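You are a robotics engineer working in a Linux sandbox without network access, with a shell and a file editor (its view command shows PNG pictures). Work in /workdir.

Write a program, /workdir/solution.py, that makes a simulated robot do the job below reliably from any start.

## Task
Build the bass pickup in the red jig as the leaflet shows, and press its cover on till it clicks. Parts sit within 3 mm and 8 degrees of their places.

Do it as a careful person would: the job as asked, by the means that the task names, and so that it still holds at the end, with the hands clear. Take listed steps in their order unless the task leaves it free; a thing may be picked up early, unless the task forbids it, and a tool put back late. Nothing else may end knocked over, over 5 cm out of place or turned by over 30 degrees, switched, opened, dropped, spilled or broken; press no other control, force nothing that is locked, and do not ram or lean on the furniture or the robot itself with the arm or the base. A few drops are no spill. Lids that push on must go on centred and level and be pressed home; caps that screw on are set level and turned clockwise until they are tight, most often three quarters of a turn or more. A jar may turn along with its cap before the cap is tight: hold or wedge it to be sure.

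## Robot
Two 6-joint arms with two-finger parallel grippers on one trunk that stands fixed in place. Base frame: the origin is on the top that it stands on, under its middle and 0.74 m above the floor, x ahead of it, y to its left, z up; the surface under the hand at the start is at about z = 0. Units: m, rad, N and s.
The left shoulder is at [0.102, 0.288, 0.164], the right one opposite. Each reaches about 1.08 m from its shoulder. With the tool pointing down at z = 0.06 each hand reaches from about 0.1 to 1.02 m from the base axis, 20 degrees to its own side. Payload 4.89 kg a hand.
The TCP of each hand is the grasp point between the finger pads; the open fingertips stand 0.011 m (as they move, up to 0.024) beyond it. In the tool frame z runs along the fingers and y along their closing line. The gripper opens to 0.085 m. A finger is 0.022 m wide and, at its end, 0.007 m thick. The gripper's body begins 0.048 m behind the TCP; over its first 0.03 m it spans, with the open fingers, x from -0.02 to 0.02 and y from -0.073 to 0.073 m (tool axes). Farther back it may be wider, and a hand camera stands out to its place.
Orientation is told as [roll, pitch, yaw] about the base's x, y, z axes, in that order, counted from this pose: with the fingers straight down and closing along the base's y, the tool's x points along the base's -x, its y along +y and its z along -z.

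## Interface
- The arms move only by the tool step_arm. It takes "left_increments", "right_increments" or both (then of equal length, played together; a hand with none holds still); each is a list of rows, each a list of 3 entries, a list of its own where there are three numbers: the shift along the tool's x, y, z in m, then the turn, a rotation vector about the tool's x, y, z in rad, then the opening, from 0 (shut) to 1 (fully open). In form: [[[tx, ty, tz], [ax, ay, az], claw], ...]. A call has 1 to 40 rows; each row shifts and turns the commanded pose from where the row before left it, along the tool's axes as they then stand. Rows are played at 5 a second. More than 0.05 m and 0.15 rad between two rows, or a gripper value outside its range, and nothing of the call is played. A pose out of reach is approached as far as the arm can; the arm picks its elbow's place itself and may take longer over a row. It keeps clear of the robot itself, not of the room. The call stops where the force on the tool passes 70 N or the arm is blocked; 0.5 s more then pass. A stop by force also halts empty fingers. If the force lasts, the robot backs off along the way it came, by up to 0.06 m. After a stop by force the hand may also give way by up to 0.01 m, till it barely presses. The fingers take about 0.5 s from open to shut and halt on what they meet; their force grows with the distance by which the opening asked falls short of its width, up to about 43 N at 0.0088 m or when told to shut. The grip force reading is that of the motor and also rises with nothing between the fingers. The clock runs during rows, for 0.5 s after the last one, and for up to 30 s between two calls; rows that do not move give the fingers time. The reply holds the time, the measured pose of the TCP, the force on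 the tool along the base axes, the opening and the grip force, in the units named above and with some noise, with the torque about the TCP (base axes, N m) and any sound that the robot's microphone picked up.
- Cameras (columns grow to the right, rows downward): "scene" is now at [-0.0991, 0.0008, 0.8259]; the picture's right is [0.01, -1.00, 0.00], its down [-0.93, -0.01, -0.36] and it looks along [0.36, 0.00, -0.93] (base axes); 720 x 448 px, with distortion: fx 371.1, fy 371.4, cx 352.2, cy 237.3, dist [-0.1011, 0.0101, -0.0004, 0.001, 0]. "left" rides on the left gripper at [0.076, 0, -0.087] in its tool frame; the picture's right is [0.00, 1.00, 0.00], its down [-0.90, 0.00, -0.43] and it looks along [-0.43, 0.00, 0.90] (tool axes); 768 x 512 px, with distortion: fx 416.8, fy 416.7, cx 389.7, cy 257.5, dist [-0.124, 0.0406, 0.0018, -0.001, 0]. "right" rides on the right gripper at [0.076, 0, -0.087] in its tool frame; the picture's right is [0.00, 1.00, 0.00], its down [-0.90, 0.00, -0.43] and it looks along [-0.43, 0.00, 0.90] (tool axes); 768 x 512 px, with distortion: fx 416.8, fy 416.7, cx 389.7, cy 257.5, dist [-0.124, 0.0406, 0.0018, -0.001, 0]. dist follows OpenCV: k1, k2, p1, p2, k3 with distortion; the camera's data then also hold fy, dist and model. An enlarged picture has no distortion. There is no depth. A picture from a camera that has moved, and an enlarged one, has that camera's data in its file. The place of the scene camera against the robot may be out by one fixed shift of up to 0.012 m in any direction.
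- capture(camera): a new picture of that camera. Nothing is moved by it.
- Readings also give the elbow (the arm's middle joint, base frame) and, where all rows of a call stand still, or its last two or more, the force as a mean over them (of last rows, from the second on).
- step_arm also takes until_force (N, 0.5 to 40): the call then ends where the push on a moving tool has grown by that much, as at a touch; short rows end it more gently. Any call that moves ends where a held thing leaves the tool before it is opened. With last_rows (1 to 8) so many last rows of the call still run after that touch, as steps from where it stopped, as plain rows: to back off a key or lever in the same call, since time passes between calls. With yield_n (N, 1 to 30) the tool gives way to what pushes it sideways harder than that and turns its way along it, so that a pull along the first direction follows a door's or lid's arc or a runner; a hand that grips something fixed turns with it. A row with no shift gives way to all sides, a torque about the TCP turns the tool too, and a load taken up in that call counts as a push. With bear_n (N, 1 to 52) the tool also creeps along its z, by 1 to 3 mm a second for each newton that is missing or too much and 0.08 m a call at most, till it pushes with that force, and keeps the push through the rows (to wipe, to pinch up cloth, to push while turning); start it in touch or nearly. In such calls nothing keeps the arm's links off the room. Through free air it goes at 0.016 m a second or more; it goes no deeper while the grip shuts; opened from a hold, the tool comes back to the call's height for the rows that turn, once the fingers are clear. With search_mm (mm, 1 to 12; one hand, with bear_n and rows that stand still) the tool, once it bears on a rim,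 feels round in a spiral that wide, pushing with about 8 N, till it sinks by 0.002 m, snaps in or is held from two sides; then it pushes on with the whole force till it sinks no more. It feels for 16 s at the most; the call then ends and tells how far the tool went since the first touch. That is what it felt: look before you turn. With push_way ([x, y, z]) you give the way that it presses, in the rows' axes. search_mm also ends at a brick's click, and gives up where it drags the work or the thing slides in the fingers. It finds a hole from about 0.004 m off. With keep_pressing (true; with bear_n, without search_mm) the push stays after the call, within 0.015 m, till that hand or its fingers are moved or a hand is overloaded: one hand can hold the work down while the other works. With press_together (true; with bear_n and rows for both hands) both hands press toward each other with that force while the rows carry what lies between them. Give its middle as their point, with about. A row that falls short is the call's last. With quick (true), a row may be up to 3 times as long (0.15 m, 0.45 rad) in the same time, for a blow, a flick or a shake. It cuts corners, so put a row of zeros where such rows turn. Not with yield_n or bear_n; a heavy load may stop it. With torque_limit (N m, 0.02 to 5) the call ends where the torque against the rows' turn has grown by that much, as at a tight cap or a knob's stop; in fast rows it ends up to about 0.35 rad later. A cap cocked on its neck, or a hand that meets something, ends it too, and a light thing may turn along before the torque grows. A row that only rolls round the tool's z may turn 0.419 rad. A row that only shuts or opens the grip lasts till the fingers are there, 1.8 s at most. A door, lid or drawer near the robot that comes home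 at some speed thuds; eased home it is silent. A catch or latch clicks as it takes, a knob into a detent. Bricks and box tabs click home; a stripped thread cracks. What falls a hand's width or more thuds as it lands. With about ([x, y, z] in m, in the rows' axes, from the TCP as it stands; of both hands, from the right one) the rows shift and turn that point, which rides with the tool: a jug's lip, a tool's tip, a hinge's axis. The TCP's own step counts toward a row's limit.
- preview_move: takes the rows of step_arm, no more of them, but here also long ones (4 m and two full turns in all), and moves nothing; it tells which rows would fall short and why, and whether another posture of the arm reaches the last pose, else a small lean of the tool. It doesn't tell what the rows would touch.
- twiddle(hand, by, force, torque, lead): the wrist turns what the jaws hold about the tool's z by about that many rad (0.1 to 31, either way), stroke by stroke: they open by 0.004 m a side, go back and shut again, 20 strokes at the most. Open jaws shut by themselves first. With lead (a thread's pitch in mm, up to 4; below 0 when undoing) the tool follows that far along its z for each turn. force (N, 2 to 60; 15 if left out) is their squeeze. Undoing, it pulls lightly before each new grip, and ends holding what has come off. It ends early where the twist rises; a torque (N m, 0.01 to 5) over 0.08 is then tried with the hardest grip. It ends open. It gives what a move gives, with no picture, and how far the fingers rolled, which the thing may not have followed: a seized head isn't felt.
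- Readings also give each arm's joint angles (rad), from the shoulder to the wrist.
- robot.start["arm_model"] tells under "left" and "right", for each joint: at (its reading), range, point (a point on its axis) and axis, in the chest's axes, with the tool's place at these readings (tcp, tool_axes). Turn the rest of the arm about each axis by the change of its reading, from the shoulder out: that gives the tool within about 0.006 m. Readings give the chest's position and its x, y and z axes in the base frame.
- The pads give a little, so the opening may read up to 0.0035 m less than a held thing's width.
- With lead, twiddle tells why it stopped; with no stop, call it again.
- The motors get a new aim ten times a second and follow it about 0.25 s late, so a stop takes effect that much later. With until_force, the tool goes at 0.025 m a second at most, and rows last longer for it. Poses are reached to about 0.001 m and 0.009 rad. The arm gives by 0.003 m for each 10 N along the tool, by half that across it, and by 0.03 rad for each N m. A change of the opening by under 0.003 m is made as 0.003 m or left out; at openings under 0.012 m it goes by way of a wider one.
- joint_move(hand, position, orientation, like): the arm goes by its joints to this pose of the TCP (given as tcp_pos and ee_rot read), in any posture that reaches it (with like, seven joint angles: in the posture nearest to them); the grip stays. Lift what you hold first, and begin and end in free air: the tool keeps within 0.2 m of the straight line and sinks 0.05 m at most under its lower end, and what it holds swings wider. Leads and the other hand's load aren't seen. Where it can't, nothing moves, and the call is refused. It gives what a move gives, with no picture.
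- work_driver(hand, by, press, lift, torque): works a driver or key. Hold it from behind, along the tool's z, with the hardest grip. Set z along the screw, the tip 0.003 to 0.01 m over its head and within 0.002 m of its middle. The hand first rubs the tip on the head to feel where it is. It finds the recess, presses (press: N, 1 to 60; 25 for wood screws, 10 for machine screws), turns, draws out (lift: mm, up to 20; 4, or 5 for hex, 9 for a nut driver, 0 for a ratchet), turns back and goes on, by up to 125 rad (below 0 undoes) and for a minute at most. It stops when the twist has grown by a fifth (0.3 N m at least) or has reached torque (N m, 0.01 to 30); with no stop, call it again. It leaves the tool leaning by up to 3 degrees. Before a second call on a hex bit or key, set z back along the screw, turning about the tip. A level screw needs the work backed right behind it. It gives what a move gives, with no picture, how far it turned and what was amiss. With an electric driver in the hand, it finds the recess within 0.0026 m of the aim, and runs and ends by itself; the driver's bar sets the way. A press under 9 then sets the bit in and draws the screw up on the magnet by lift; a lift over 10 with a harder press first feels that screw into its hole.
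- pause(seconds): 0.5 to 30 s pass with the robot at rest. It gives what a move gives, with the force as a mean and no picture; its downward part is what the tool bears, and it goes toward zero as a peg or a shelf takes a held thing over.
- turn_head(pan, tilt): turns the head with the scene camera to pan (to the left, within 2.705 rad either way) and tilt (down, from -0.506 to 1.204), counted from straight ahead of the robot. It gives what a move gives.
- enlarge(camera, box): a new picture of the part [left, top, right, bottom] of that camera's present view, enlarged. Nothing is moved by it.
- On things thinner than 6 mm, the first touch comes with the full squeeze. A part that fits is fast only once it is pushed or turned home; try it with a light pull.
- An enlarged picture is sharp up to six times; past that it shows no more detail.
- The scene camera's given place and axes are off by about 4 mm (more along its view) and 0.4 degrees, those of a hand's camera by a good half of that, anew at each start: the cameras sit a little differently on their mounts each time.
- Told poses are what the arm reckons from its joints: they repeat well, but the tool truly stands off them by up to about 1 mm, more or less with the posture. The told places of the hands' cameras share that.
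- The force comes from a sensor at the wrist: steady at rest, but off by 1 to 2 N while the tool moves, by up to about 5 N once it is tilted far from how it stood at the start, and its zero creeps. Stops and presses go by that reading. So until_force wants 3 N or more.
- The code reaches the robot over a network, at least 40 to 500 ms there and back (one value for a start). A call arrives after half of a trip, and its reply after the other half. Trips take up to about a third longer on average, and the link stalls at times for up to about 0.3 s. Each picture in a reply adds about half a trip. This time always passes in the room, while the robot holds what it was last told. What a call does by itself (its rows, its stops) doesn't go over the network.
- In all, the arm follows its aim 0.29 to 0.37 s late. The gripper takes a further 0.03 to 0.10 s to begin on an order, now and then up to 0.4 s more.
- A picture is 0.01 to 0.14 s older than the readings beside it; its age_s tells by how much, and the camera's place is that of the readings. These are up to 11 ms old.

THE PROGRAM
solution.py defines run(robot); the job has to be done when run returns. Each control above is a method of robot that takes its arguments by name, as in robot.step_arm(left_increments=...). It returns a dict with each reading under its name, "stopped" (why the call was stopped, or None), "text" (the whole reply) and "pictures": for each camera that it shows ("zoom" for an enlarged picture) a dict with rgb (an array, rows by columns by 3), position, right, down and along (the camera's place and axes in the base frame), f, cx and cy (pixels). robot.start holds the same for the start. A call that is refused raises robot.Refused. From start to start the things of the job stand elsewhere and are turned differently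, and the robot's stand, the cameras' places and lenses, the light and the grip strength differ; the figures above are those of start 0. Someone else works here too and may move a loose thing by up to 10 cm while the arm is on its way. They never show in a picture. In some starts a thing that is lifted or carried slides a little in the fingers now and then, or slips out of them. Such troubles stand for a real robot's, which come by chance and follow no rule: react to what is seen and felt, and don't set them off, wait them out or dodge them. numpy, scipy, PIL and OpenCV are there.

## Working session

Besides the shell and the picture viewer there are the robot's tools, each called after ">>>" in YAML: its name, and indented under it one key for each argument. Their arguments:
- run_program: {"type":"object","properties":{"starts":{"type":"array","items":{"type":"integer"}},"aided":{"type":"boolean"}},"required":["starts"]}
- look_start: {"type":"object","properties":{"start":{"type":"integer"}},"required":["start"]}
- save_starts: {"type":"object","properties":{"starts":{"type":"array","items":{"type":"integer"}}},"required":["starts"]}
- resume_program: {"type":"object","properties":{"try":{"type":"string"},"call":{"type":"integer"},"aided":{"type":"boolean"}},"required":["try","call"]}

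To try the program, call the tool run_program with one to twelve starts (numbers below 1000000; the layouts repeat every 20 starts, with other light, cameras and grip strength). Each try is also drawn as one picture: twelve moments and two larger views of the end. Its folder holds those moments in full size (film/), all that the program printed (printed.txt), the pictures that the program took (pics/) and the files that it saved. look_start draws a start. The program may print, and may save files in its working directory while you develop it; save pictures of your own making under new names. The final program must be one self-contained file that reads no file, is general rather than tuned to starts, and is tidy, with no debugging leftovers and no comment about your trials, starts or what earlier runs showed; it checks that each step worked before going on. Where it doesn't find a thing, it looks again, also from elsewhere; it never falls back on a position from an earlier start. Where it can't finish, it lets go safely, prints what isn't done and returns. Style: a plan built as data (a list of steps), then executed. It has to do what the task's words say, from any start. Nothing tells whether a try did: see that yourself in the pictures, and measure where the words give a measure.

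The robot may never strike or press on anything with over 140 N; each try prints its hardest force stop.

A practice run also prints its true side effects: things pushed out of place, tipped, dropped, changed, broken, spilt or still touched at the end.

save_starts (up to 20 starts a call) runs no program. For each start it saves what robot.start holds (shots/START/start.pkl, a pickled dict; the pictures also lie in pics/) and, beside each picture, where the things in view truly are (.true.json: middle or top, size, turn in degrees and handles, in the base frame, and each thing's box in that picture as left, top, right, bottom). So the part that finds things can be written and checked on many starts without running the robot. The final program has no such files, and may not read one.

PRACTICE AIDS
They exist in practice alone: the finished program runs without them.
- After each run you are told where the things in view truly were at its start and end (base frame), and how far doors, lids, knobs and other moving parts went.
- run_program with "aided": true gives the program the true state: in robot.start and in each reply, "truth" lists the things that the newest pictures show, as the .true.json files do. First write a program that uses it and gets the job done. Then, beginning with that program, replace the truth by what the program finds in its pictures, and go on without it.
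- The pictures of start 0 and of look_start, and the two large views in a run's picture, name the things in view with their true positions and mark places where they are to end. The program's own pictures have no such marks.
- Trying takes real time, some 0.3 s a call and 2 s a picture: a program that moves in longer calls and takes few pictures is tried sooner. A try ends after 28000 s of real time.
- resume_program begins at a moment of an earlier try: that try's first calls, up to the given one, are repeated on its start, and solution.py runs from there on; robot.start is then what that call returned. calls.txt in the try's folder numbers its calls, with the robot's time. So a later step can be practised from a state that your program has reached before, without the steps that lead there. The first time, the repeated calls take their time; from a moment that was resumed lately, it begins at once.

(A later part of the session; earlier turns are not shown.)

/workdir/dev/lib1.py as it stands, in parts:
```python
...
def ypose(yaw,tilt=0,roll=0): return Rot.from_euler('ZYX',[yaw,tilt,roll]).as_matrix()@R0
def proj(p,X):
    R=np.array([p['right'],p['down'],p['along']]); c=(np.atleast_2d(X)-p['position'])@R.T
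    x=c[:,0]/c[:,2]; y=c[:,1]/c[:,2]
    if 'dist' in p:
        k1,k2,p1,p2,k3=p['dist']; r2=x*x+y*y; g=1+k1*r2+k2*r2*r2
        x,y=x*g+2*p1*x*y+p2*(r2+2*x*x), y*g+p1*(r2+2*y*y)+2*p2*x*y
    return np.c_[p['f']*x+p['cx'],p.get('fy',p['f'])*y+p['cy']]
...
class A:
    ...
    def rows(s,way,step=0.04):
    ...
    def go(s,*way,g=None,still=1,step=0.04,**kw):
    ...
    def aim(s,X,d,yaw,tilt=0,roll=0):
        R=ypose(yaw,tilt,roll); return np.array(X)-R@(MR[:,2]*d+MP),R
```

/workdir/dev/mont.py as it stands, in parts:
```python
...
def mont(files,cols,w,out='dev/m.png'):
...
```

View /workdir/dev/m.png

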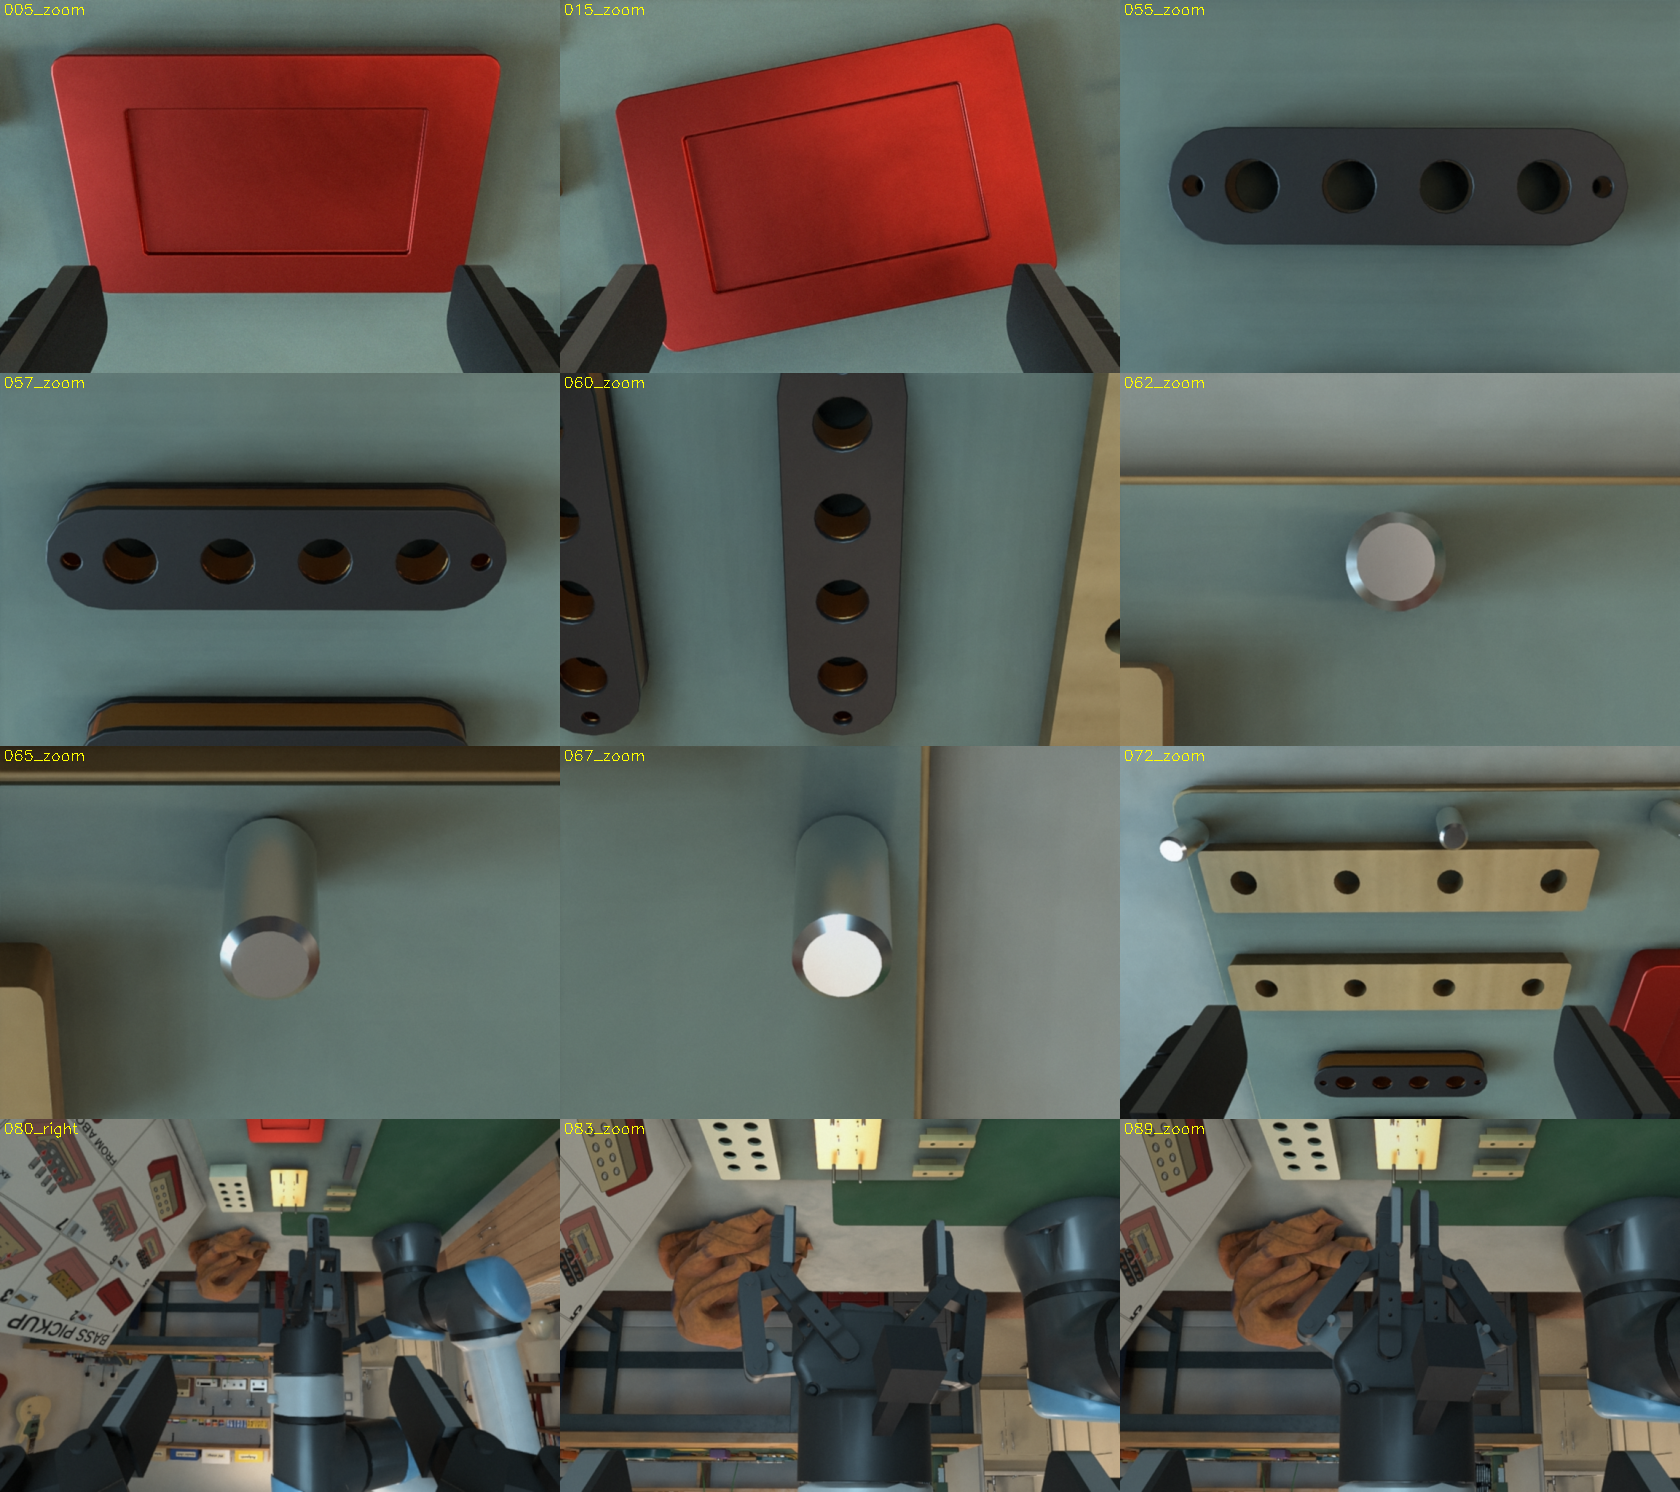

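```bash
cd /workdir; cat > dev/meas.py <<'E'
import numpy as np, cv2, json, sys
from scipy.spatial.transform import Rotation as Rot
from scipy.optimize import least_squares
from scipy.ndimage import map_coordinates, gaussian_filter1d
np.set_printoptions(precision=3,suppress=True,linewidth=200)
def load(f):
    p=json.load(open(f+'.json')); p['im']=cv2.GaussianBlur(cv2.imread(f+'.png').astype(np.float32),(0,0),0.7)
    p['R']=np.array([p['right'],p['down'],p['along']]).T; p['p']=np.array(p['position']); p['name']=f; return p
def cam(v,he): return v['p']+v['R']@he[:3]*1e-3, v['R']@Rot.from_rotvec(he[3:6]*1e-3).as_matrix()
def proj(v,he,X):
    p,R=cam(v,he); c=(X-p)@R; return c[:,:2]/c[:,2:]*v['f']+[v['cx'],v['cy']]
def rect(a,b,c,n=25):
    P=[];N=[]
    for s in (-1,1):
        for t in np.linspace(-1,1,n): P+=[[t*(a-c),s*b],[s*a,t*(b-c)]]; N+=[[0,s],[s,0]]
    return np.array(P,float),np.array(N,float)
def circ(x,y,r,n=24):
    t=np.arange(n)*2*np.pi/n; N=np.c_[np.cos(t),np.sin(t)]; return N*r+[x,y],N
def edges(v,he,X,Tn,r):
    u=proj(v,he,X); t=proj(v,he,X+Tn*1e-4)-u; t/=np.linalg.norm(t,axis=1)[:,None]; n=np.c_[-t[:,1],t[:,0]]
    s=np.arange(-r,r+.01,0.5)
    q=u[:,None,None]+n[:,None,None]*s[None,:,None,None]+t[:,None,None]*np.array([-1.5,0,1.5])[None,None,:,None]
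    I=np.stack([map_coordinates(np.sqrt(v['im'][...,c]+8),[q[...,1],q[...,0]],order=1,mode='nearest').mean(2) for c in range(3)],-1)
    g=np.linalg.norm(gaussian_filter1d(I,1.2,axis=1,order=1),axis=2)
    k=np.clip((g*np.exp(-0.5*(s/r)**2)).argmax(1),1,len(s)-2); i=np.arange(len(k))
    a,b,c=g[i,k-1],g[i,k],g[i,k+1]; off=s[k]+0.5*np.clip(0.5*(a-c)/np.minimum(a-2*b+c,-1e-9),-1,1)
    H,W=v['im'].shape[:2]; ok=(u[:,0]>r)&(u[:,0]<W-r)&(u[:,1]>r)&(u[:,1]<H-r)&(b>0.04)
    return u+n*off[:,None],n,ok
def fit(views,model,x0,free,he,fit_he=False,rs=(25,12,6,4,3),draw=None,sig=None):
    keys=list(free); x=dict(x0); he=he.copy()
    def world(x,v,he,sel=None):
        R=Rot.from_euler('z',x['yaw'],degrees=True).as_matrix(); o=np.array([x['x'],x['y'],x['z']])*1e-3
        P,N,z0,z1=model(x); c=R.T@(cam(v,he)[0]-o)*1e3
        if sel is None: sel=((c[:2]-P)*N).sum(1)>0
        X=np.c_[P,np.where(sel,z0,z1)]*1e-3; Tn=np.c_[-N[:,1],N[:,0],0*N[:,0]]
        return X@R.T+o,Tn@R.T,sel
    for r in rs:
        obs=[]
        for v in views:
            X,Tn,sel=world(x,v,he); obs.append((sel,)+edges(v,he,X,Tn,r))
        def res(z):
            y=dict(x); y.update(zip(keys,z)); h=z[len(keys):] if fit_he else he
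            out=[((proj(v,h,world(y,v,h,sel)[0])-e)*n).sum(1)[ok] for v,(sel,e,n,ok) in zip(views,obs)]
            if fit_he: out.append(h/np.array([2,2,2,3,3,3]))
            return np.concatenate(out)
        z0=np.r_[[x[k] for k in keys],he if fit_he else []]
        s=least_squares(res,z0,loss='cauchy',f_scale=max(r/6,.5),diff_step=None,x_scale=1.0)
        x.update(zip(keys,s.x))
        if fit_he: he=s.x[len(keys):]
    print({k:round(float(x[k]),2) for k in keys},'he',he,'med',np.median(abs(s.fun)).round(2))
    ims=[]
    for v in views:
        im=cv2.imread(v['name']+'.png')
        for u in proj(v,he,world(x,v,he)[0]): cv2.circle(im,(int(u[0]*16),int(u[1]*16)),20,(0,255,0),-1,16,4)
        ims.append(im)
    return x,he,ims
def cat(*a): return [np.concatenate([np.broadcast_to(b[i],(len(b[0]),)+((2,) if i<2 else ())) for b in a]) for i in range(4)]
def top(v,he,o,w,h,res):
    xs=np.arange(-w,w,res); ys=np.arange(-h,h,res); Y,X=np.meshgrid(xs,ys)
    u=proj(v,he,np.c_[o[0]+X.ravel(),o[1]+Y.ravel(),np.full(X.size,o[2])]*1e-3).reshape(X.shape+(2,)).astype(np.float32)
    return cv2.remap(cv2.imread(v['name']+'.png'),u,None,cv2.INTER_CUBIC)
E
cat > dev/m1.py <<'E'
import sys; sys.path.insert(0,'dev')
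from meas import *; from mont import mont
V=lambda *n:[load('runs/009_start1/pics/%03d_zoom'%k) for k in n]
jig=lambda x:cat(rect(x['a'],x['b'],8)+(-x['h'],0.))
x,he,ims=fit(V(5,7,10,12,15,17,20),jig,dict(x=330,y=40,z=23,yaw=90,a=70,b=45,h=14),'x y z yaw a b h'.split(),np.zeros(6),True)
x,he,ims=fit(V(5,7,10,12,15,17,20),jig,dict(x=330,y=40,z=23,yaw=90,a=70,b=45,h=14),'x y z yaw'.split(),np.zeros(6),True)
for v in V(5,7,10,12,15,17,20): fit([v],jig,x,'x y z yaw'.split(),he,rs=(6,4,3))
np.save('dev/heL.npy',he)
t=[cv2.resize(top(v,he,[x['x'],x['y'],x['z']],52,32,0.1)[:160,:240],None,fx=2.5,fy=2.5) for v in V(5,10,12,15,17,20)]
pl=lambda x:cat(rect(x['a'],x['b'],4)+(-x['h'],0.))
x,_,i2=fit(V(22,25,27),pl,dict(x=325,y=215,z=19.4,yaw=90,a=48,b=27,h=2.4),'x y z yaw a b h'.split(),he)
pin=lambda x:cat(*[circ(s*x['px'],t*x['py'],x['r'])+(0.,0.) for s in(-1,1) for t in (-1,1)])
x,_,i3=fit(V(22,25,27),pin,dict(x,z=37.3,px=41,py=12,r=0.8),'x y z px py r'.split(),he,rs=(12,8,5,3,2))
sp=lambda x:cat(rect(x['a'],x['b'],2)+(-x['h'],0.),*[circ(0,s*x['py'],x['r'])+(0.,0.) for s in(-1,1)])
x,_,i4=fit(V(30,32,35),sp,dict(x=242,y=220,z=23,yaw=90,a=5,b=23,h=6,py=12,r=2.2),'x y z yaw a b h py r'.split(),he)
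br=lambda x:cat(rect(x['a'],x['b'],2)+(-x['h'],0.))
x,_,i5=fit(V(37,40,42),br,dict(x=240,y=150,z=23,yaw=90,a=34,b=6.5,h=6),'x y z yaw a b h'.split(),he)
cv=lambda x:cat(rect(x['a'],x['b'],5)+(-x['h'],0.),*[circ(k*x['px'],s*x['py'],x['r'])+(0.,0.) for s in(-1,1) for k in (-1.5,-.5,.5,1.5)])
x,_,i6=fit(V(45,47,50),cv,dict(x=412,y=215,z=31,yaw=90,a=48,b=27,h=22,px=19,py=12,r=5.5),'x y z yaw a b h px py r'.split(),he)
co=lambda x:cat(rect(33,x['b'],0)[0][::2][None][0:0].reshape(0,2)[:0].reshape(0,2).__class__ and (rect(33,x['b'],0)[0][::2],rect(33,x['b'],0)[1][::2],-x['h'],0.),*[circ(k*x['px'],0,x['r'])+(0.,0.) for k in (-1.5,-.5,.5,1.5)],*[circ(k*x['qx'],0,x['q'])+(0.,0.) for k in (-1,1)])
x,hr,i7=fit(V(55,57,60),co,dict(x=360,y=-135,z=21,yaw=90,b=11.5,h=12,px=19,r=5.2,qx=40,q=2),'x y z yaw b h r qx q'.split(),np.zeros(6),True)
po=lambda x:cat(circ(0,0,x['r'])+(0.,0.),circ(0,0,x['R'])+(-x['c'],-x['c']))
x,_,i8=fit(V(62,65,67),po,dict(x=224,y=-36,z=31,yaw=0,r=3.75,R=4.75,c=1),'x y z r R c'.split(),hr,rs=(14,10,7,5,3))
mont(t+[ims[0],i2[1],i3[1],i4[1],i5[1],i6[1],i7[1],i8[0],i8[1]],3,560)
E
python3 dev/m1.py
```

```text
{'x': 329.62, 'y': 40.29, 'z': 21.66, 'yaw': 89.71, 'a': 69.47, 'b': 44.7, 'h': -1.18} he [ 1.053  0.313 -1.572  1.109  1.427  6.333] med 0.22
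{'x': 329.52, 'y': 40.23, 'z': 22.16, 'yaw': 89.21} he [ 1.226 -0.039 -3.492 -0.585  0.11  14.897] med 0.33
{'x': 329.35, 'y': 40.25, 'z': 22.17, 'yaw': 89.2} he [ 1.226 -0.039 -3.492 -0.585  0.11  14.897] med 0.09
{'x': 329.95, 'y': 40.12, 'z': 21.46, 'yaw': 89.18} he [ 1.226 -0.039 -3.492 -0.585  0.11  14.897] med 0.15
{'x': 329.52, 'y': 40.42, 'z': 22.33, 'yaw': 89.23} he [ 1.226 -0.039 -3.492 -0.585  0.11  14.897] med 0.07
{'x': 329.22, 'y': 40.28, 'z': 22.05, 'yaw': 89.41} he [ 1.226 -0.039 -3.492 -0.585  0.11  14.897] med 0.48
{'x': 329.52, 'y': 40.21, 'z': 22.24, 'yaw': 89.21} he [ 1.226 -0.039 -3.492 -0.585  0.11  14.897] med 0.11
{'x': 329.57, 'y': 40.19, 'z': 22.36, 'yaw': 89.22} he [ 1.226 -0.039 -3.492 -0.585  0.11  14.897] med 0.13
{'x': 329.72, 'y': 40.28, 'z': 21.64, 'yaw': 89.17} he [ 1.226 -0.039 -3.492 -0.585  0.11  14.897] med 0.16
{'x': 324.17, 'y': 215.52, 'z': 20.62, 'yaw': 89.22, 'a': 47.82, 'b': 26.43, 'h': 1.52} he [ 1.226 -0.039 -3.492 -0.585  0.11  14.897] med 0.27
{'x': 324.15, 'y': 215.38, 'z': 37.47, 'px': 40.51, 'py': 11.85, 'r': 0.97} he [ 1.226 -0.039 -3.492 -0.585  0.11  14.897] med 0.67
{'x': 241.1, 'y': 219.99, 'z': 23.16, 'yaw': 89.23, 'a': 4.79, 'b': 23.06, 'h': 5.82, 'py': 11.85, 'r': 2.06} he [ 1.226 -0.039 -3.492 -0.585  0.11  14.897] med 0.36
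{'x': 239.61, 'y': 150.1, 'z': 22.43, 'yaw': 89.2, 'a': 33.99, 'b': 6.25, 'h': 5.35} he [ 1.226 -0.039 -3.492 -0.585  0.11  14.897] med 0.31
{'x': 411.98, 'y': 215.31, 'z': 29.62, 'yaw': 89.22, 'a': 48.64, 'b': 27.21, 'h': 21.71, 'px': 19.19, 'py': 11.91, 'r': 5.53} he [ 1.226 -0.039 -3.492 -0.585  0.11  14.897] med 0.61
{'x': 358.34, 'y': -134.89, 'z': 19.96, 'yaw': 89.47, 'b': 11.48, 'h': 11.51, 'r': 5.18, 'qx': 39.99, 'q': 1.98} he [ 1.288 -1.31   5.145 -5.079 -4.739  7.678] med 0.28
{'x': 222.83, 'y': -35.58, 'z': 29.52, 'r': 3.71, 'R': 3.71, 'c': 0.0} he [ 1.288 -1.31   5.145 -5.079 -4.739  7.678] med 0.5
```

View /workdir/dev/m.png

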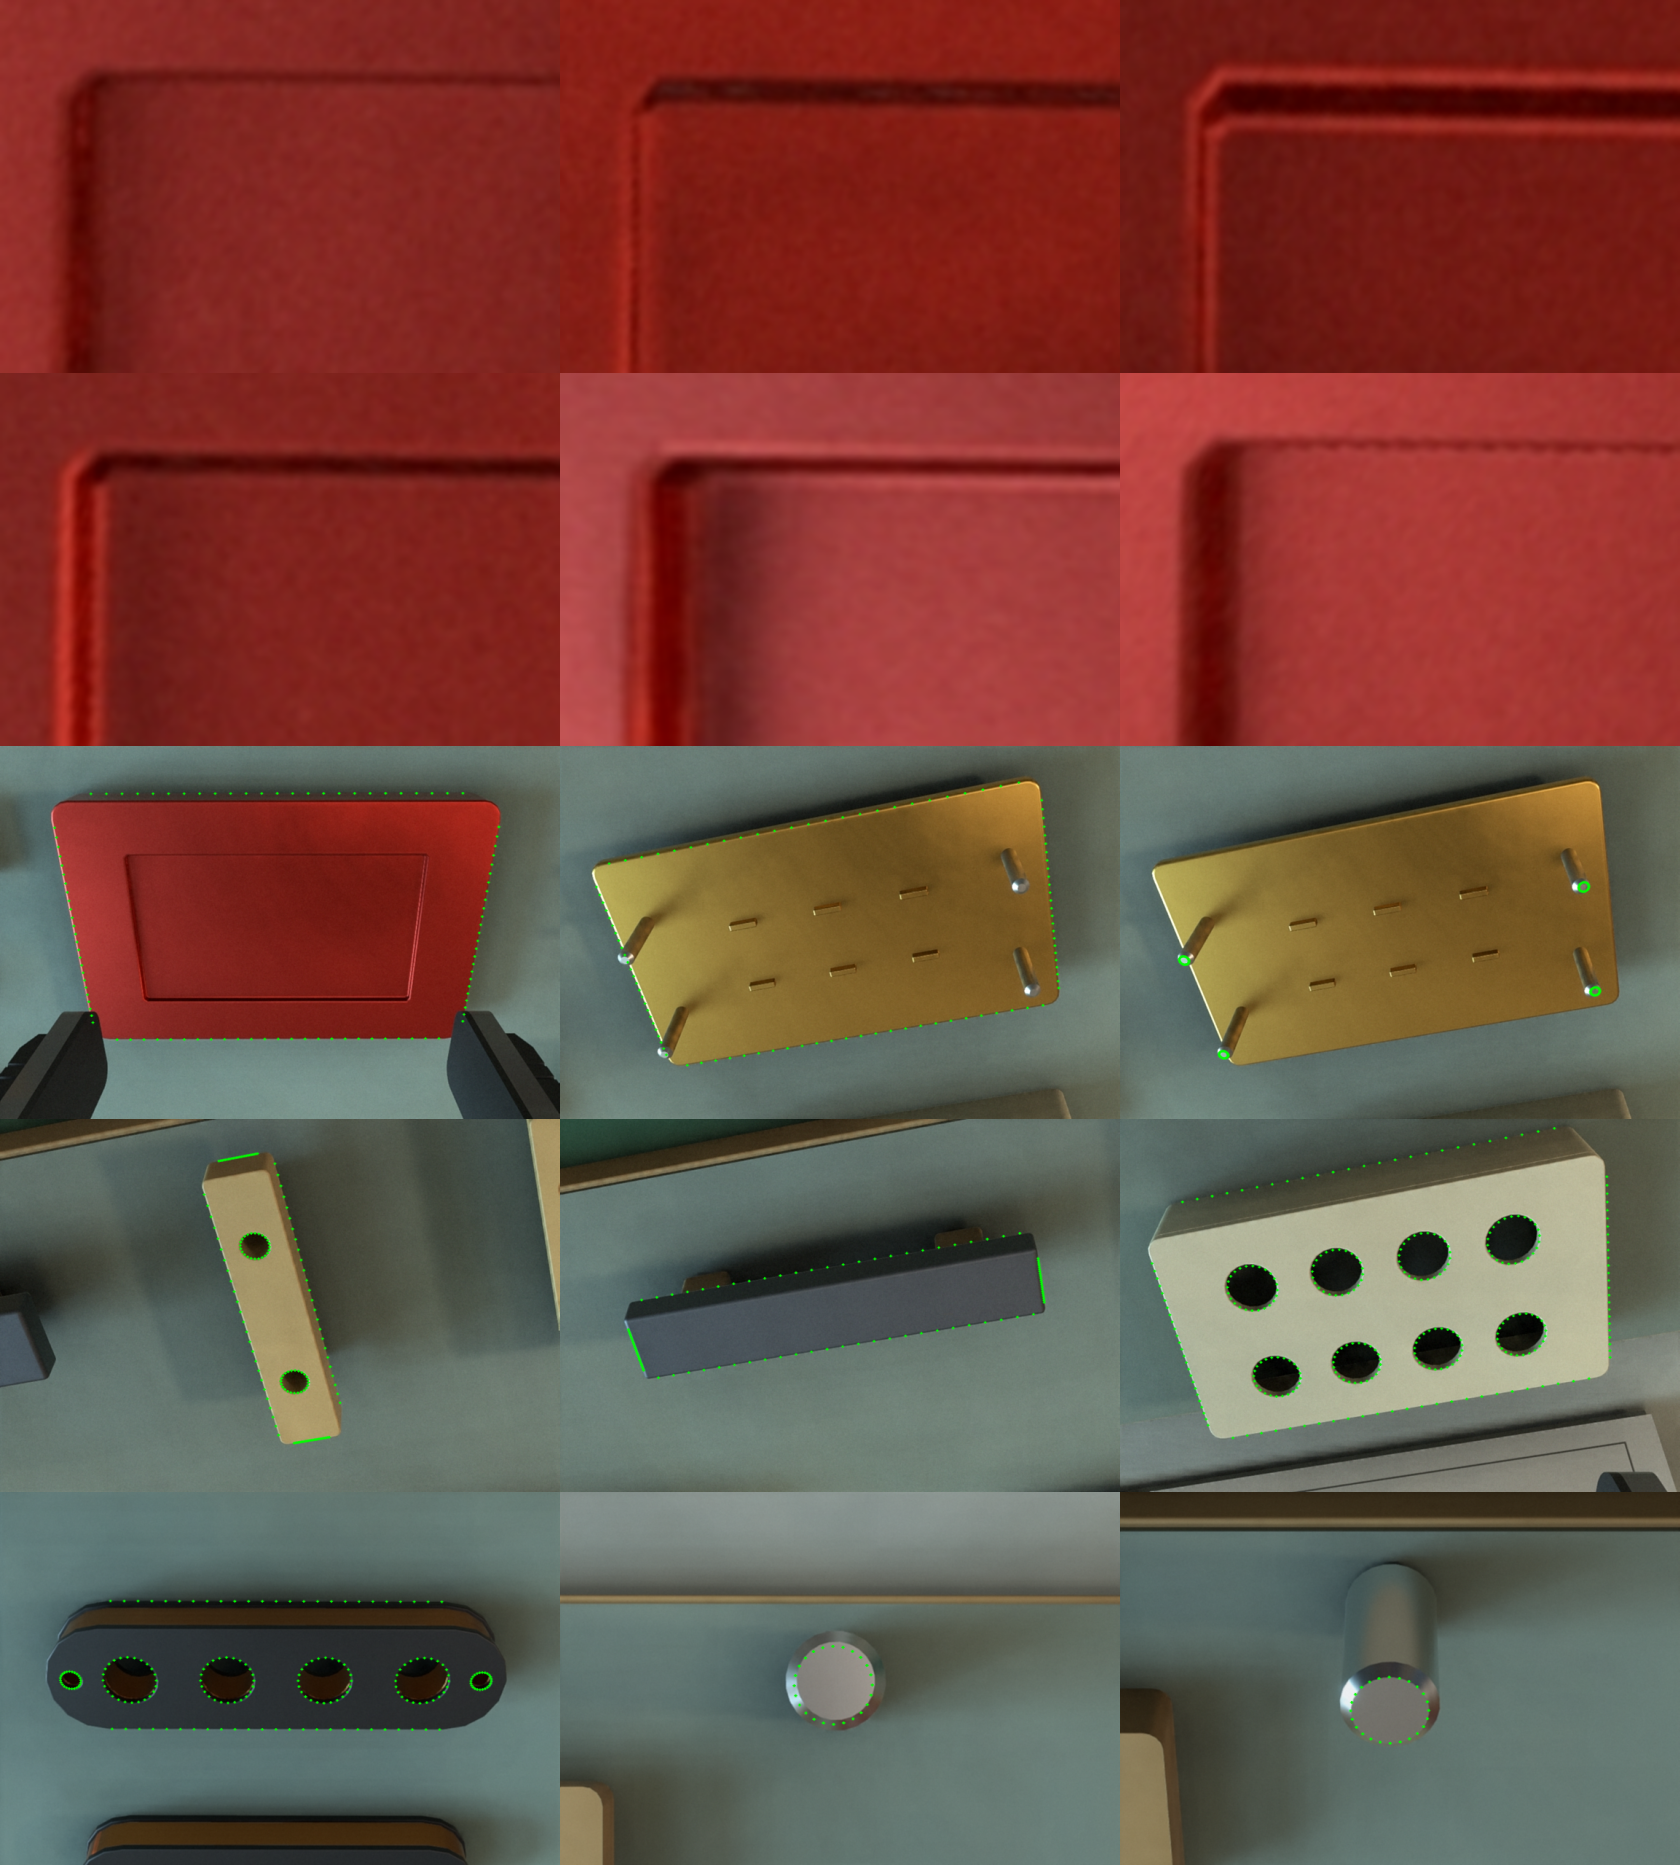

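```bash
cd /workdir; cat dev/lib1.py > solution.py; cat >> solution.py <<'E'
import time
def prev(a,way):
    cp,cR=a.cp,a.cR; rows=[]
    for q,Q in way:
        rows.append([(cR.T@(q-cp)).tolist(),Rot.from_matrix(cR.T@Q).as_rotvec().tolist(),a.g]); cp,cR=q,Q
    t=time.time(); r=a.r.preview_move(**{a.h+'_increments':rows}); return r['text']+' %.1fs'%(time.time()-t)
def run(robot):
    L=A(robot,'left'); R=A(robot,'right')
    R.go(([0.45,-0.38,0.35],ypose(0)),([0.30,-0.2,0.2],ypose(0)),g=0.3)
    L.go(([0.45,0.3,0.35],ypose(0)),([0.33,0.25,0.2],ypose(0)),g=0.3)
    def t(a,X,yaw,tilt,roll=0):
        X=np.array(X); Q=ypose(yaw,tilt,roll); p=X-Q[:,2]*0.02
        print(a.h,X,yaw,tilt,roll,prev(a,[(p+[0,0,0.08],Q),(p,Q)]))
    for tilt in (0,0.4,0.8): t(L,[0.142,0.315,0.02],0,tilt)
    for tilt in (0,-0.4,-0.8): t(L,[0.142,0.315,0.02],-3.1,tilt)
    for yaw in (0,1.57,3.1): t(R,[0.037,-0.081,0.018],yaw,0)
    for yaw in (0,1.57,3.1): t(R,[0.164,-0.31,0.018],yaw,0)
    t(L,[0.164,-0.31,0.018],0,0)
    R.go(([0.3,-0.25,0.25],ypose(1.57)),R.aim([0,0,0.3],0.5,2.4,-0.9)); robot.capture(camera='right')
    R.go(([0.4,-0.3,0.3],ypose(1.57)),([0.45,-0.6,0.3],ypose(0)))
    t(L,[0.164,-0.31,0.018],0,0);t(L,[0.232,-0.42,0.018],0,0)
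    L.go(([0.4,0.65,0.3],ypose(0)))
    R.go(([0.30,-0.1,0.2],ypose(0)))
    t(R,[0.142,0.315,0.02],0,0);t(R,[0.142,0.315,0.02],0,0.4);t(R,[0.192,0.315,0.02],0,0)
    R.go(([0.30,-0.4,0.2],ypose(0)),([0.1,-0.75,0.2],ypose(0)),R.aim([0,0,0.3],0.7,1.6,-1.0))
    R.go(([0.30,-0.1,0.2],ypose(0)))
E
sed -i '/0.1,-0.75/d' solution.py
```

```text
(no output)
```

>>> run_program:
  starts: [1]

```text
start 1: the program ran to its end; ended at 30 s after 26 calls; force stops 0; side effects: none; picture: runs/010_start1/film.png
truly, at the start (base frame, m): brass baseplate middle [0.325, 0.215, 0.027], turned -90.0 degrees; maple spacer middle [0.242, 0.265, 0.02], turned -90.0 degrees; maple spacer middle [0.242, 0.22, 0.02], turned -90.0 degrees; alnico bar middle [0.24, 0.15, 0.02], turned -90.0 degrees; wound coil middle [0.415, -0.135, 0.015], turned -90.0 degrees; wound coil middle [0.36, -0.135, 0.015], turned -90.0 degrees; pole piece middle [0.226, -0.116, 0.02], turned 126.0 degrees; pole piece middle [0.127, -0.09, 0.011], turned -104.0 degrees; pole piece middle [0.129, -0.212, 0.011], turned -69.0 degrees; pole piece middle [0.23, -0.212, 0.02], turned -74.0 degrees; pole piece middle [0.17, -0.106, 0.011], turned -175.0 degrees; pole piece middle [0.224, -0.036, 0.02], turned 24.0 degrees; pole piece middle [0.088, -0.159, 0.011], turned 131.0 degrees; pickup cover middle [0.412, 0.215, 0.02], turned -90.0 degrees; pickup leaflet middle [0.568, 0.071, 0.133], turned -90.0 degrees; yellow duster middle [0.432, -0.408, 0.022], its own corners [[0.554, -0.389, 0.021], [0.492, -0.415, 0.0], [0.324, -0.393, 0.002], [0.299, -0.414, 0.025]], 20% lying open
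truly, at the end (base frame, m): brass baseplate middle [0.325, 0.215, 0.027], turned -90.0 degrees; maple spacer middle [0.242, 0.265, 0.02], turned -90.0 degrees; maple spacer middle [0.242, 0.22, 0.02], turned -90.0 degrees; alnico bar middle [0.24, 0.15, 0.02], turned -90.0 degrees; wound coil middle [0.415, -0.135, 0.015], turned -90.0 degrees; wound coil middle [0.36, -0.135, 0.015], turned -90.0 degrees; pole piece middle [0.226, -0.116, 0.02], turned 126.0 degrees; pole piece middle [0.127, -0.09, 0.011], turned -104.0 degrees; pole piece middle [0.129, -0.212, 0.011], turned -69.0 degrees; pole piece middle [0.23, -0.212, 0.02], turned -74.0 degrees; pole piece middle [0.17, -0.106, 0.011], turned -175.0 degrees; pole piece middle [0.224, -0.036, 0.02], turned 24.0 degrees; pole piece middle [0.199, -0.282, 0.011], turned -81.0 degrees; pole piece middle [0.088, -0.159, 0.011], turned 131.0 degrees; pickup cover middle [0.412, 0.215, 0.02], turned -90.0 degrees; pickup jig middle [0.33, 0.04, 0.016], turned -90.0 degrees
ol turned by [0.244, 0.017, -0.105] rad about the base axes) 0.2s
left [0.142 0.315 0.02 ] -3.1 -0.8 0 left hand would fall short: row 1, 2 (row 1: the arm would meet the robot's body; short by 0.082 m and 1.239 rad; another posture of the arm reaches the last pose) 0.3s
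right [ 0.037 -0.081  0.018] 0 0 0 every row is in reach 0.2s
right [ 0.037 -0.081  0.018] 1.57 0 0 every row is in reach 0.2s
right [ 0.037 -0.081  0.018] 3.1 0 0 every row is in reach 0.2s
right [ 0.164 -0.31   0.018] 0 0 0 right hand would fall short: row 1, 2 (row 1: the arm would meet the robot's body; short by 0.053 m and 0.0 rad; no clear posture reaches the last pose from here; it does with the tool turned by [-0.524, 0.0, 0.0] rad about the base axes) 0.2s
right [ 0.164 -0.31   0.018] 1.57 0 0 right hand would fall short: row 1, 2 (row 1: the arm would meet the robot's body; short by 0.048 m and 0.384 rad; no clear posture reaches the last pose from here; it does with the tool turned by [-0.524, 0.0, 0.0] rad about the base axes) 0.2s
right [ 0.164 -0.31   0.018] 3.1 0 0 right hand would fall short: row 1, 2 (row 1: the arm would meet the robot's body; short by 0.034 m and 0.541 rad; no clear posture reaches the last pose from here; it does with the tool turned by [-0.262, 0.017, 0.0] rad about the base axes) 0.2s
left [ 0.164 -0.31   0.018] 0 0 0 left hand would fall short: row 1, 2 (row 1: the arm would meet the other arm; short by 0.167 m and 0.0 rad; no clear posture reaches the last pose from here) 0.2s
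left [ 0.164 -0.31   0.018] 0 0 0 left hand would fall short: row 1, 2 (row 1: the arm would meet the other arm; short by 0.146 m and 0.0 rad; no clear posture reaches the last pose from here) 0.4s
left [ 0.232 -0.42   0.018] 0 0 0 left hand would fall short: row 1, 2 (row 1: the arm would meet the other arm; short by 0.207 m and 0.0 rad; no clear posture reaches the last pose from here) 0.2s
right [0.142 0.315 0.02 ] 0 0 0 right hand would fall short: row 1, 2 (row 1: the arm would meet the other arm; short by 0.152 m and 0.0 rad; no clear posture reaches the last pose from here) 0.5s
right [0.142 0.315 0.02 ] 0 0.4 0 right hand would fall short: row 1, 2 (row 1: the arm would meet the other arm; short by 0.143 m and 0.122 rad; no clear posture reaches the last pose from here) 0.2s
right [0.192 0.315 0.02 ] 0 0 0 right hand would fall short: row 1, 2 (row 1: the arm would meet the other arm; short by 0.133 m and 0.0 rad; no clear posture reaches the last pose from here) 0.2s
```

```bash
cd /workdir; d=$(ls -d runs/* | tail -1); head -c 3500 $d/printed.txt; ls $d/pics
```

```text
left [0.142 0.315 0.02 ] 0 0 0 left hand would fall short: row 1, 2 (row 1: the arm would meet the robot's body; short by 0.074 m and 0.0 rad; no clear posture reaches the last pose from here) 0.5s
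left [0.142 0.315 0.02 ] 0 0.4 0 left hand would fall short: row 1, 2 (row 1: the arm would meet the robot's body; short by 0.025 m and 0.052 rad; no clear posture reaches the last pose from here; it does with the tool turned by [0.0, 0.524, 0.0] rad about the base axes) 0.2s
left [0.142 0.315 0.02 ] 0 0.8 0 left hand would fall short: row 1, 2 (row 1: the arm would meet the robot's body; short by 0.016 m and 0.07 rad; no clear posture reaches the last pose from here; it does with the tool turned by [-0.122, 0.192, 0.14] rad about the base axes) 0.2s
left [0.142 0.315 0.02 ] -3.1 0 0 left hand would fall short: row 1, 2 (row 1: the arm would meet the robot's body; short by 0.067 m and 0.977 rad; no clear posture reaches the last pose from here; it does with the tool turned by [0.524, 0.017, 0.0] rad about the base axes) 0.3s
left [0.142 0.315 0.02 ] -3.1 -0.4 0 left hand would fall short: row 1, 2 (row 1: the arm would meet the robot's body; short by 0.076 m and 1.134 rad; no clear posture reaches the last pose from here; it does with the tool turned by [0.244, 0.017, -0.105] rad about the base axes) 0.2s
left [0.142 0.315 0.02 ] -3.1 -0.8 0 left hand would fall short: row 1, 2 (row 1: the arm would meet the robot's body; short by 0.082 m and 1.239 rad; another posture of the arm reaches the last pose) 0.3s
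right [ 0.037 -0.081  0.018] 0 0 0 every row is in reach 0.2s
right [ 0.037 -0.081  0.018] 1.57 0 0 every row is in reach 0.2s
right [ 0.037 -0.081  0.018] 3.1 0 0 every row is in reach 0.2s
right [ 0.164 -0.31   0.018] 0 0 0 right hand would fall short: row 1, 2 (row 1: the arm would meet the robot's body; short by 0.053 m and 0.0 rad; no clear posture reaches the last pose from here; it does with the tool turned by [-0.524, 0.0, 0.0] rad about the base axes) 0.2s
right [ 0.164 -0.31   0.018] 1.57 0 0 right hand would fall short: row 1, 2 (row 1: the arm would meet the robot's body; short by 0.048 m and 0.384 rad; no clear posture reaches the last pose from here; it does with the tool turned by [-0.524, 0.0, 0.0] rad about the base axes) 0.2s
right [ 0.164 -0.31   0.018] 3.1 0 0 right hand would fall short: row 1, 2 (row 1: the arm would meet the robot's body; short by 0.034 m and 0.541 rad; no clear posture reaches the last pose from here; it does with the tool turned by [-0.262, 0.017, 0.0] rad about the base axes) 0.2s
left [ 0.164 -0.31   0.018] 0 0 0 left hand would fall short: row 1, 2 (row 1: the arm would meet the other arm; short by 0.167 m and 0.0 rad; no clear posture reaches the last pose from here) 0.2s
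left [ 0.164 -0.31   0.018] 0 0 0 left hand would fall short: row 1, 2 (row 1: the arm would meet the other arm; short by 0.146 m and 0.0 rad; no clear posture reaches the last pose from here) 0.4s
left [ 0.232 -0.42   0.018] 0 0 0 left hand would fall short: row 1, 2 (row 1: the arm would meet the other arm; short by 0.207 m and 0.0 rad; no clear posture reaches the last pose from here) 0.2s
right [0.142 0.315 0.02 ] 0 0 0 right hand would fall short: row 1, 2 (row 1: the arm would meet the other arm; short by 0.152 m and 0.0 rad; no clear posture reaches the last pose from here) 0.5s
right [0.142 0.315 0.02 ] 0 0.4 0 right hand would fall short: row 1, 2 (row 1: the arm would meet the other arm; short by 0.143 m and 0.122 ra000_left.json
000_left.png
000_right.json
000_right.png
000_scene.json
000_scene.png
019_right.json
019_right.png
```

```bash
cd /workdir; cat > dev/m2.py <<'E'
import sys; sys.path.insert(0,'dev')
from meas import *; from mont import mont
V=lambda *n:[load('runs/009_start1/pics/%03d_zoom'%k) for k in n]
he=np.array([1.0,0.4,-1.0,1.5,1.5,2.0])
jig=lambda x:cat(rect(x['a'],x['b'],8)+(0.,0.))
x,he,ims=fit(V(5,7,10,12,15,17,20),jig,dict(x=330,y=40,z=22.5,yaw=90,a=70,b=45,h=14),'x y z'.split(),he,True,rs=(6,4,3))
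x,he,ims=fit(V(5,7,10,12,15,17,20),jig,x,'x y z a b'.split(),he,True,rs=(6,4,3))
def prof(v,o,axis,a,b,span):
    s=np.arange(a,b,0.1); t=np.linspace(-span,span,40); S,T=np.meshgrid(s,t)
    X=np.c_[S.ravel(),T.ravel()] if axis==0 else np.c_[T.ravel(),S.ravel()]
    u=proj(v,he,(np.c_[X,0*X[:,0]]+o)*1e-3)
    return s,map_coordinates(v['im'][...,2],[u[:,1],u[:,0]],order=1).reshape(S.shape).mean(0)
o=np.array([x['x'],x['y'],x['z']])
for v in V(15):
  for ax,c in ((0,27.5),(0,-27.5),(1,48.5),(1,-48.5)):
    s,p=prof(v,o,ax,c-2,c+2,15); print(ax,c,' '.join('%.1f:%d'%z for z in zip(s[::2],p[::2])))
t=[]
v=V(22)[0]; t.append(top(v,he,[324.6,215.3,19.6],15,10,0.05))
v=V(27)[0]; t.append(top(v,he,[324.6,215.3,19.6],15,10,0.05))
t.append(cv2.imread('runs/010_start1/pics/019_right.png'))
t.append(cv2.imread('runs/009_start1/pics/090_left.png'))
mont(t,2,600)
E
python3 dev/m2.py; cat runs/010_start1/pics/019_right.json
```

```text
{'x': 329.62, 'y': 40.29, 'z': 22.22} he [ 0.866 -0.084 -3.515 -1.099  2.59   1.508] med 0.34
{'x': 329.64, 'y': 40.26, 'z': 22.29, 'a': 69.36, 'b': 44.55} he [ 1.07   0.201 -1.878  0.368  1.439  1.206] med 0.34
0 27.5 25.5:121 25.7:121 25.9:122 26.1:123 26.3:124 26.5:121 26.7:108 26.9:89 27.1:73 27.3:66 27.5:70 27.7:83 27.9:99 28.1:113 28.3:121 28.5:124 28.7:125 28.9:124 29.1:123 29.3:122
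0 -27.5 -29.5:165 -29.3:165 -29.1:165 -28.9:165 -28.7:165 -28.5:166 -28.3:165 -28.1:159 -27.9:141 -27.7:115 -27.5:91 -27.3:80 -27.1:86 -26.9:104 -26.7:124 -26.5:140 -26.3:151 -26.1:157 -25.9:161 -25.7:163
1 48.5 46.5:174 46.7:169 46.9:161 47.1:154 47.3:157 47.5:160 47.7:150 47.9:140 48.1:153 48.3:182 48.5:198 48.7:190 48.9:178 49.1:176 49.3:180 49.5:183 49.7:185 49.9:185 50.1:186 50.3:187
1 -48.5 -50.5:137 -50.3:138 -50.1:139 -49.9:141 -49.7:146 -49.5:155 -49.3:168 -49.1:174 -48.9:166 -48.7:148 -48.5:133 -48.3:127 -48.1:130 -47.9:141 -47.7:153 -47.5:153 -47.3:141 -47.1:127 -46.9:117 -46.7:111
{"position": [0.3588, -0.3287, 0.4119], "right": [-0.6777, -0.7353, -0.0002], "down": [-0.1642, 0.1511, 0.9748], "along": [-0.7167, 0.6606, -0.2231], "f": 416.8, "cx": 389.7, "cy": 257.5, "fy": 416.7, "dist": [-0.124, 0.0406, 0.0018, -0.001, 0], "model": "radial", "age_s": 0.1}
```

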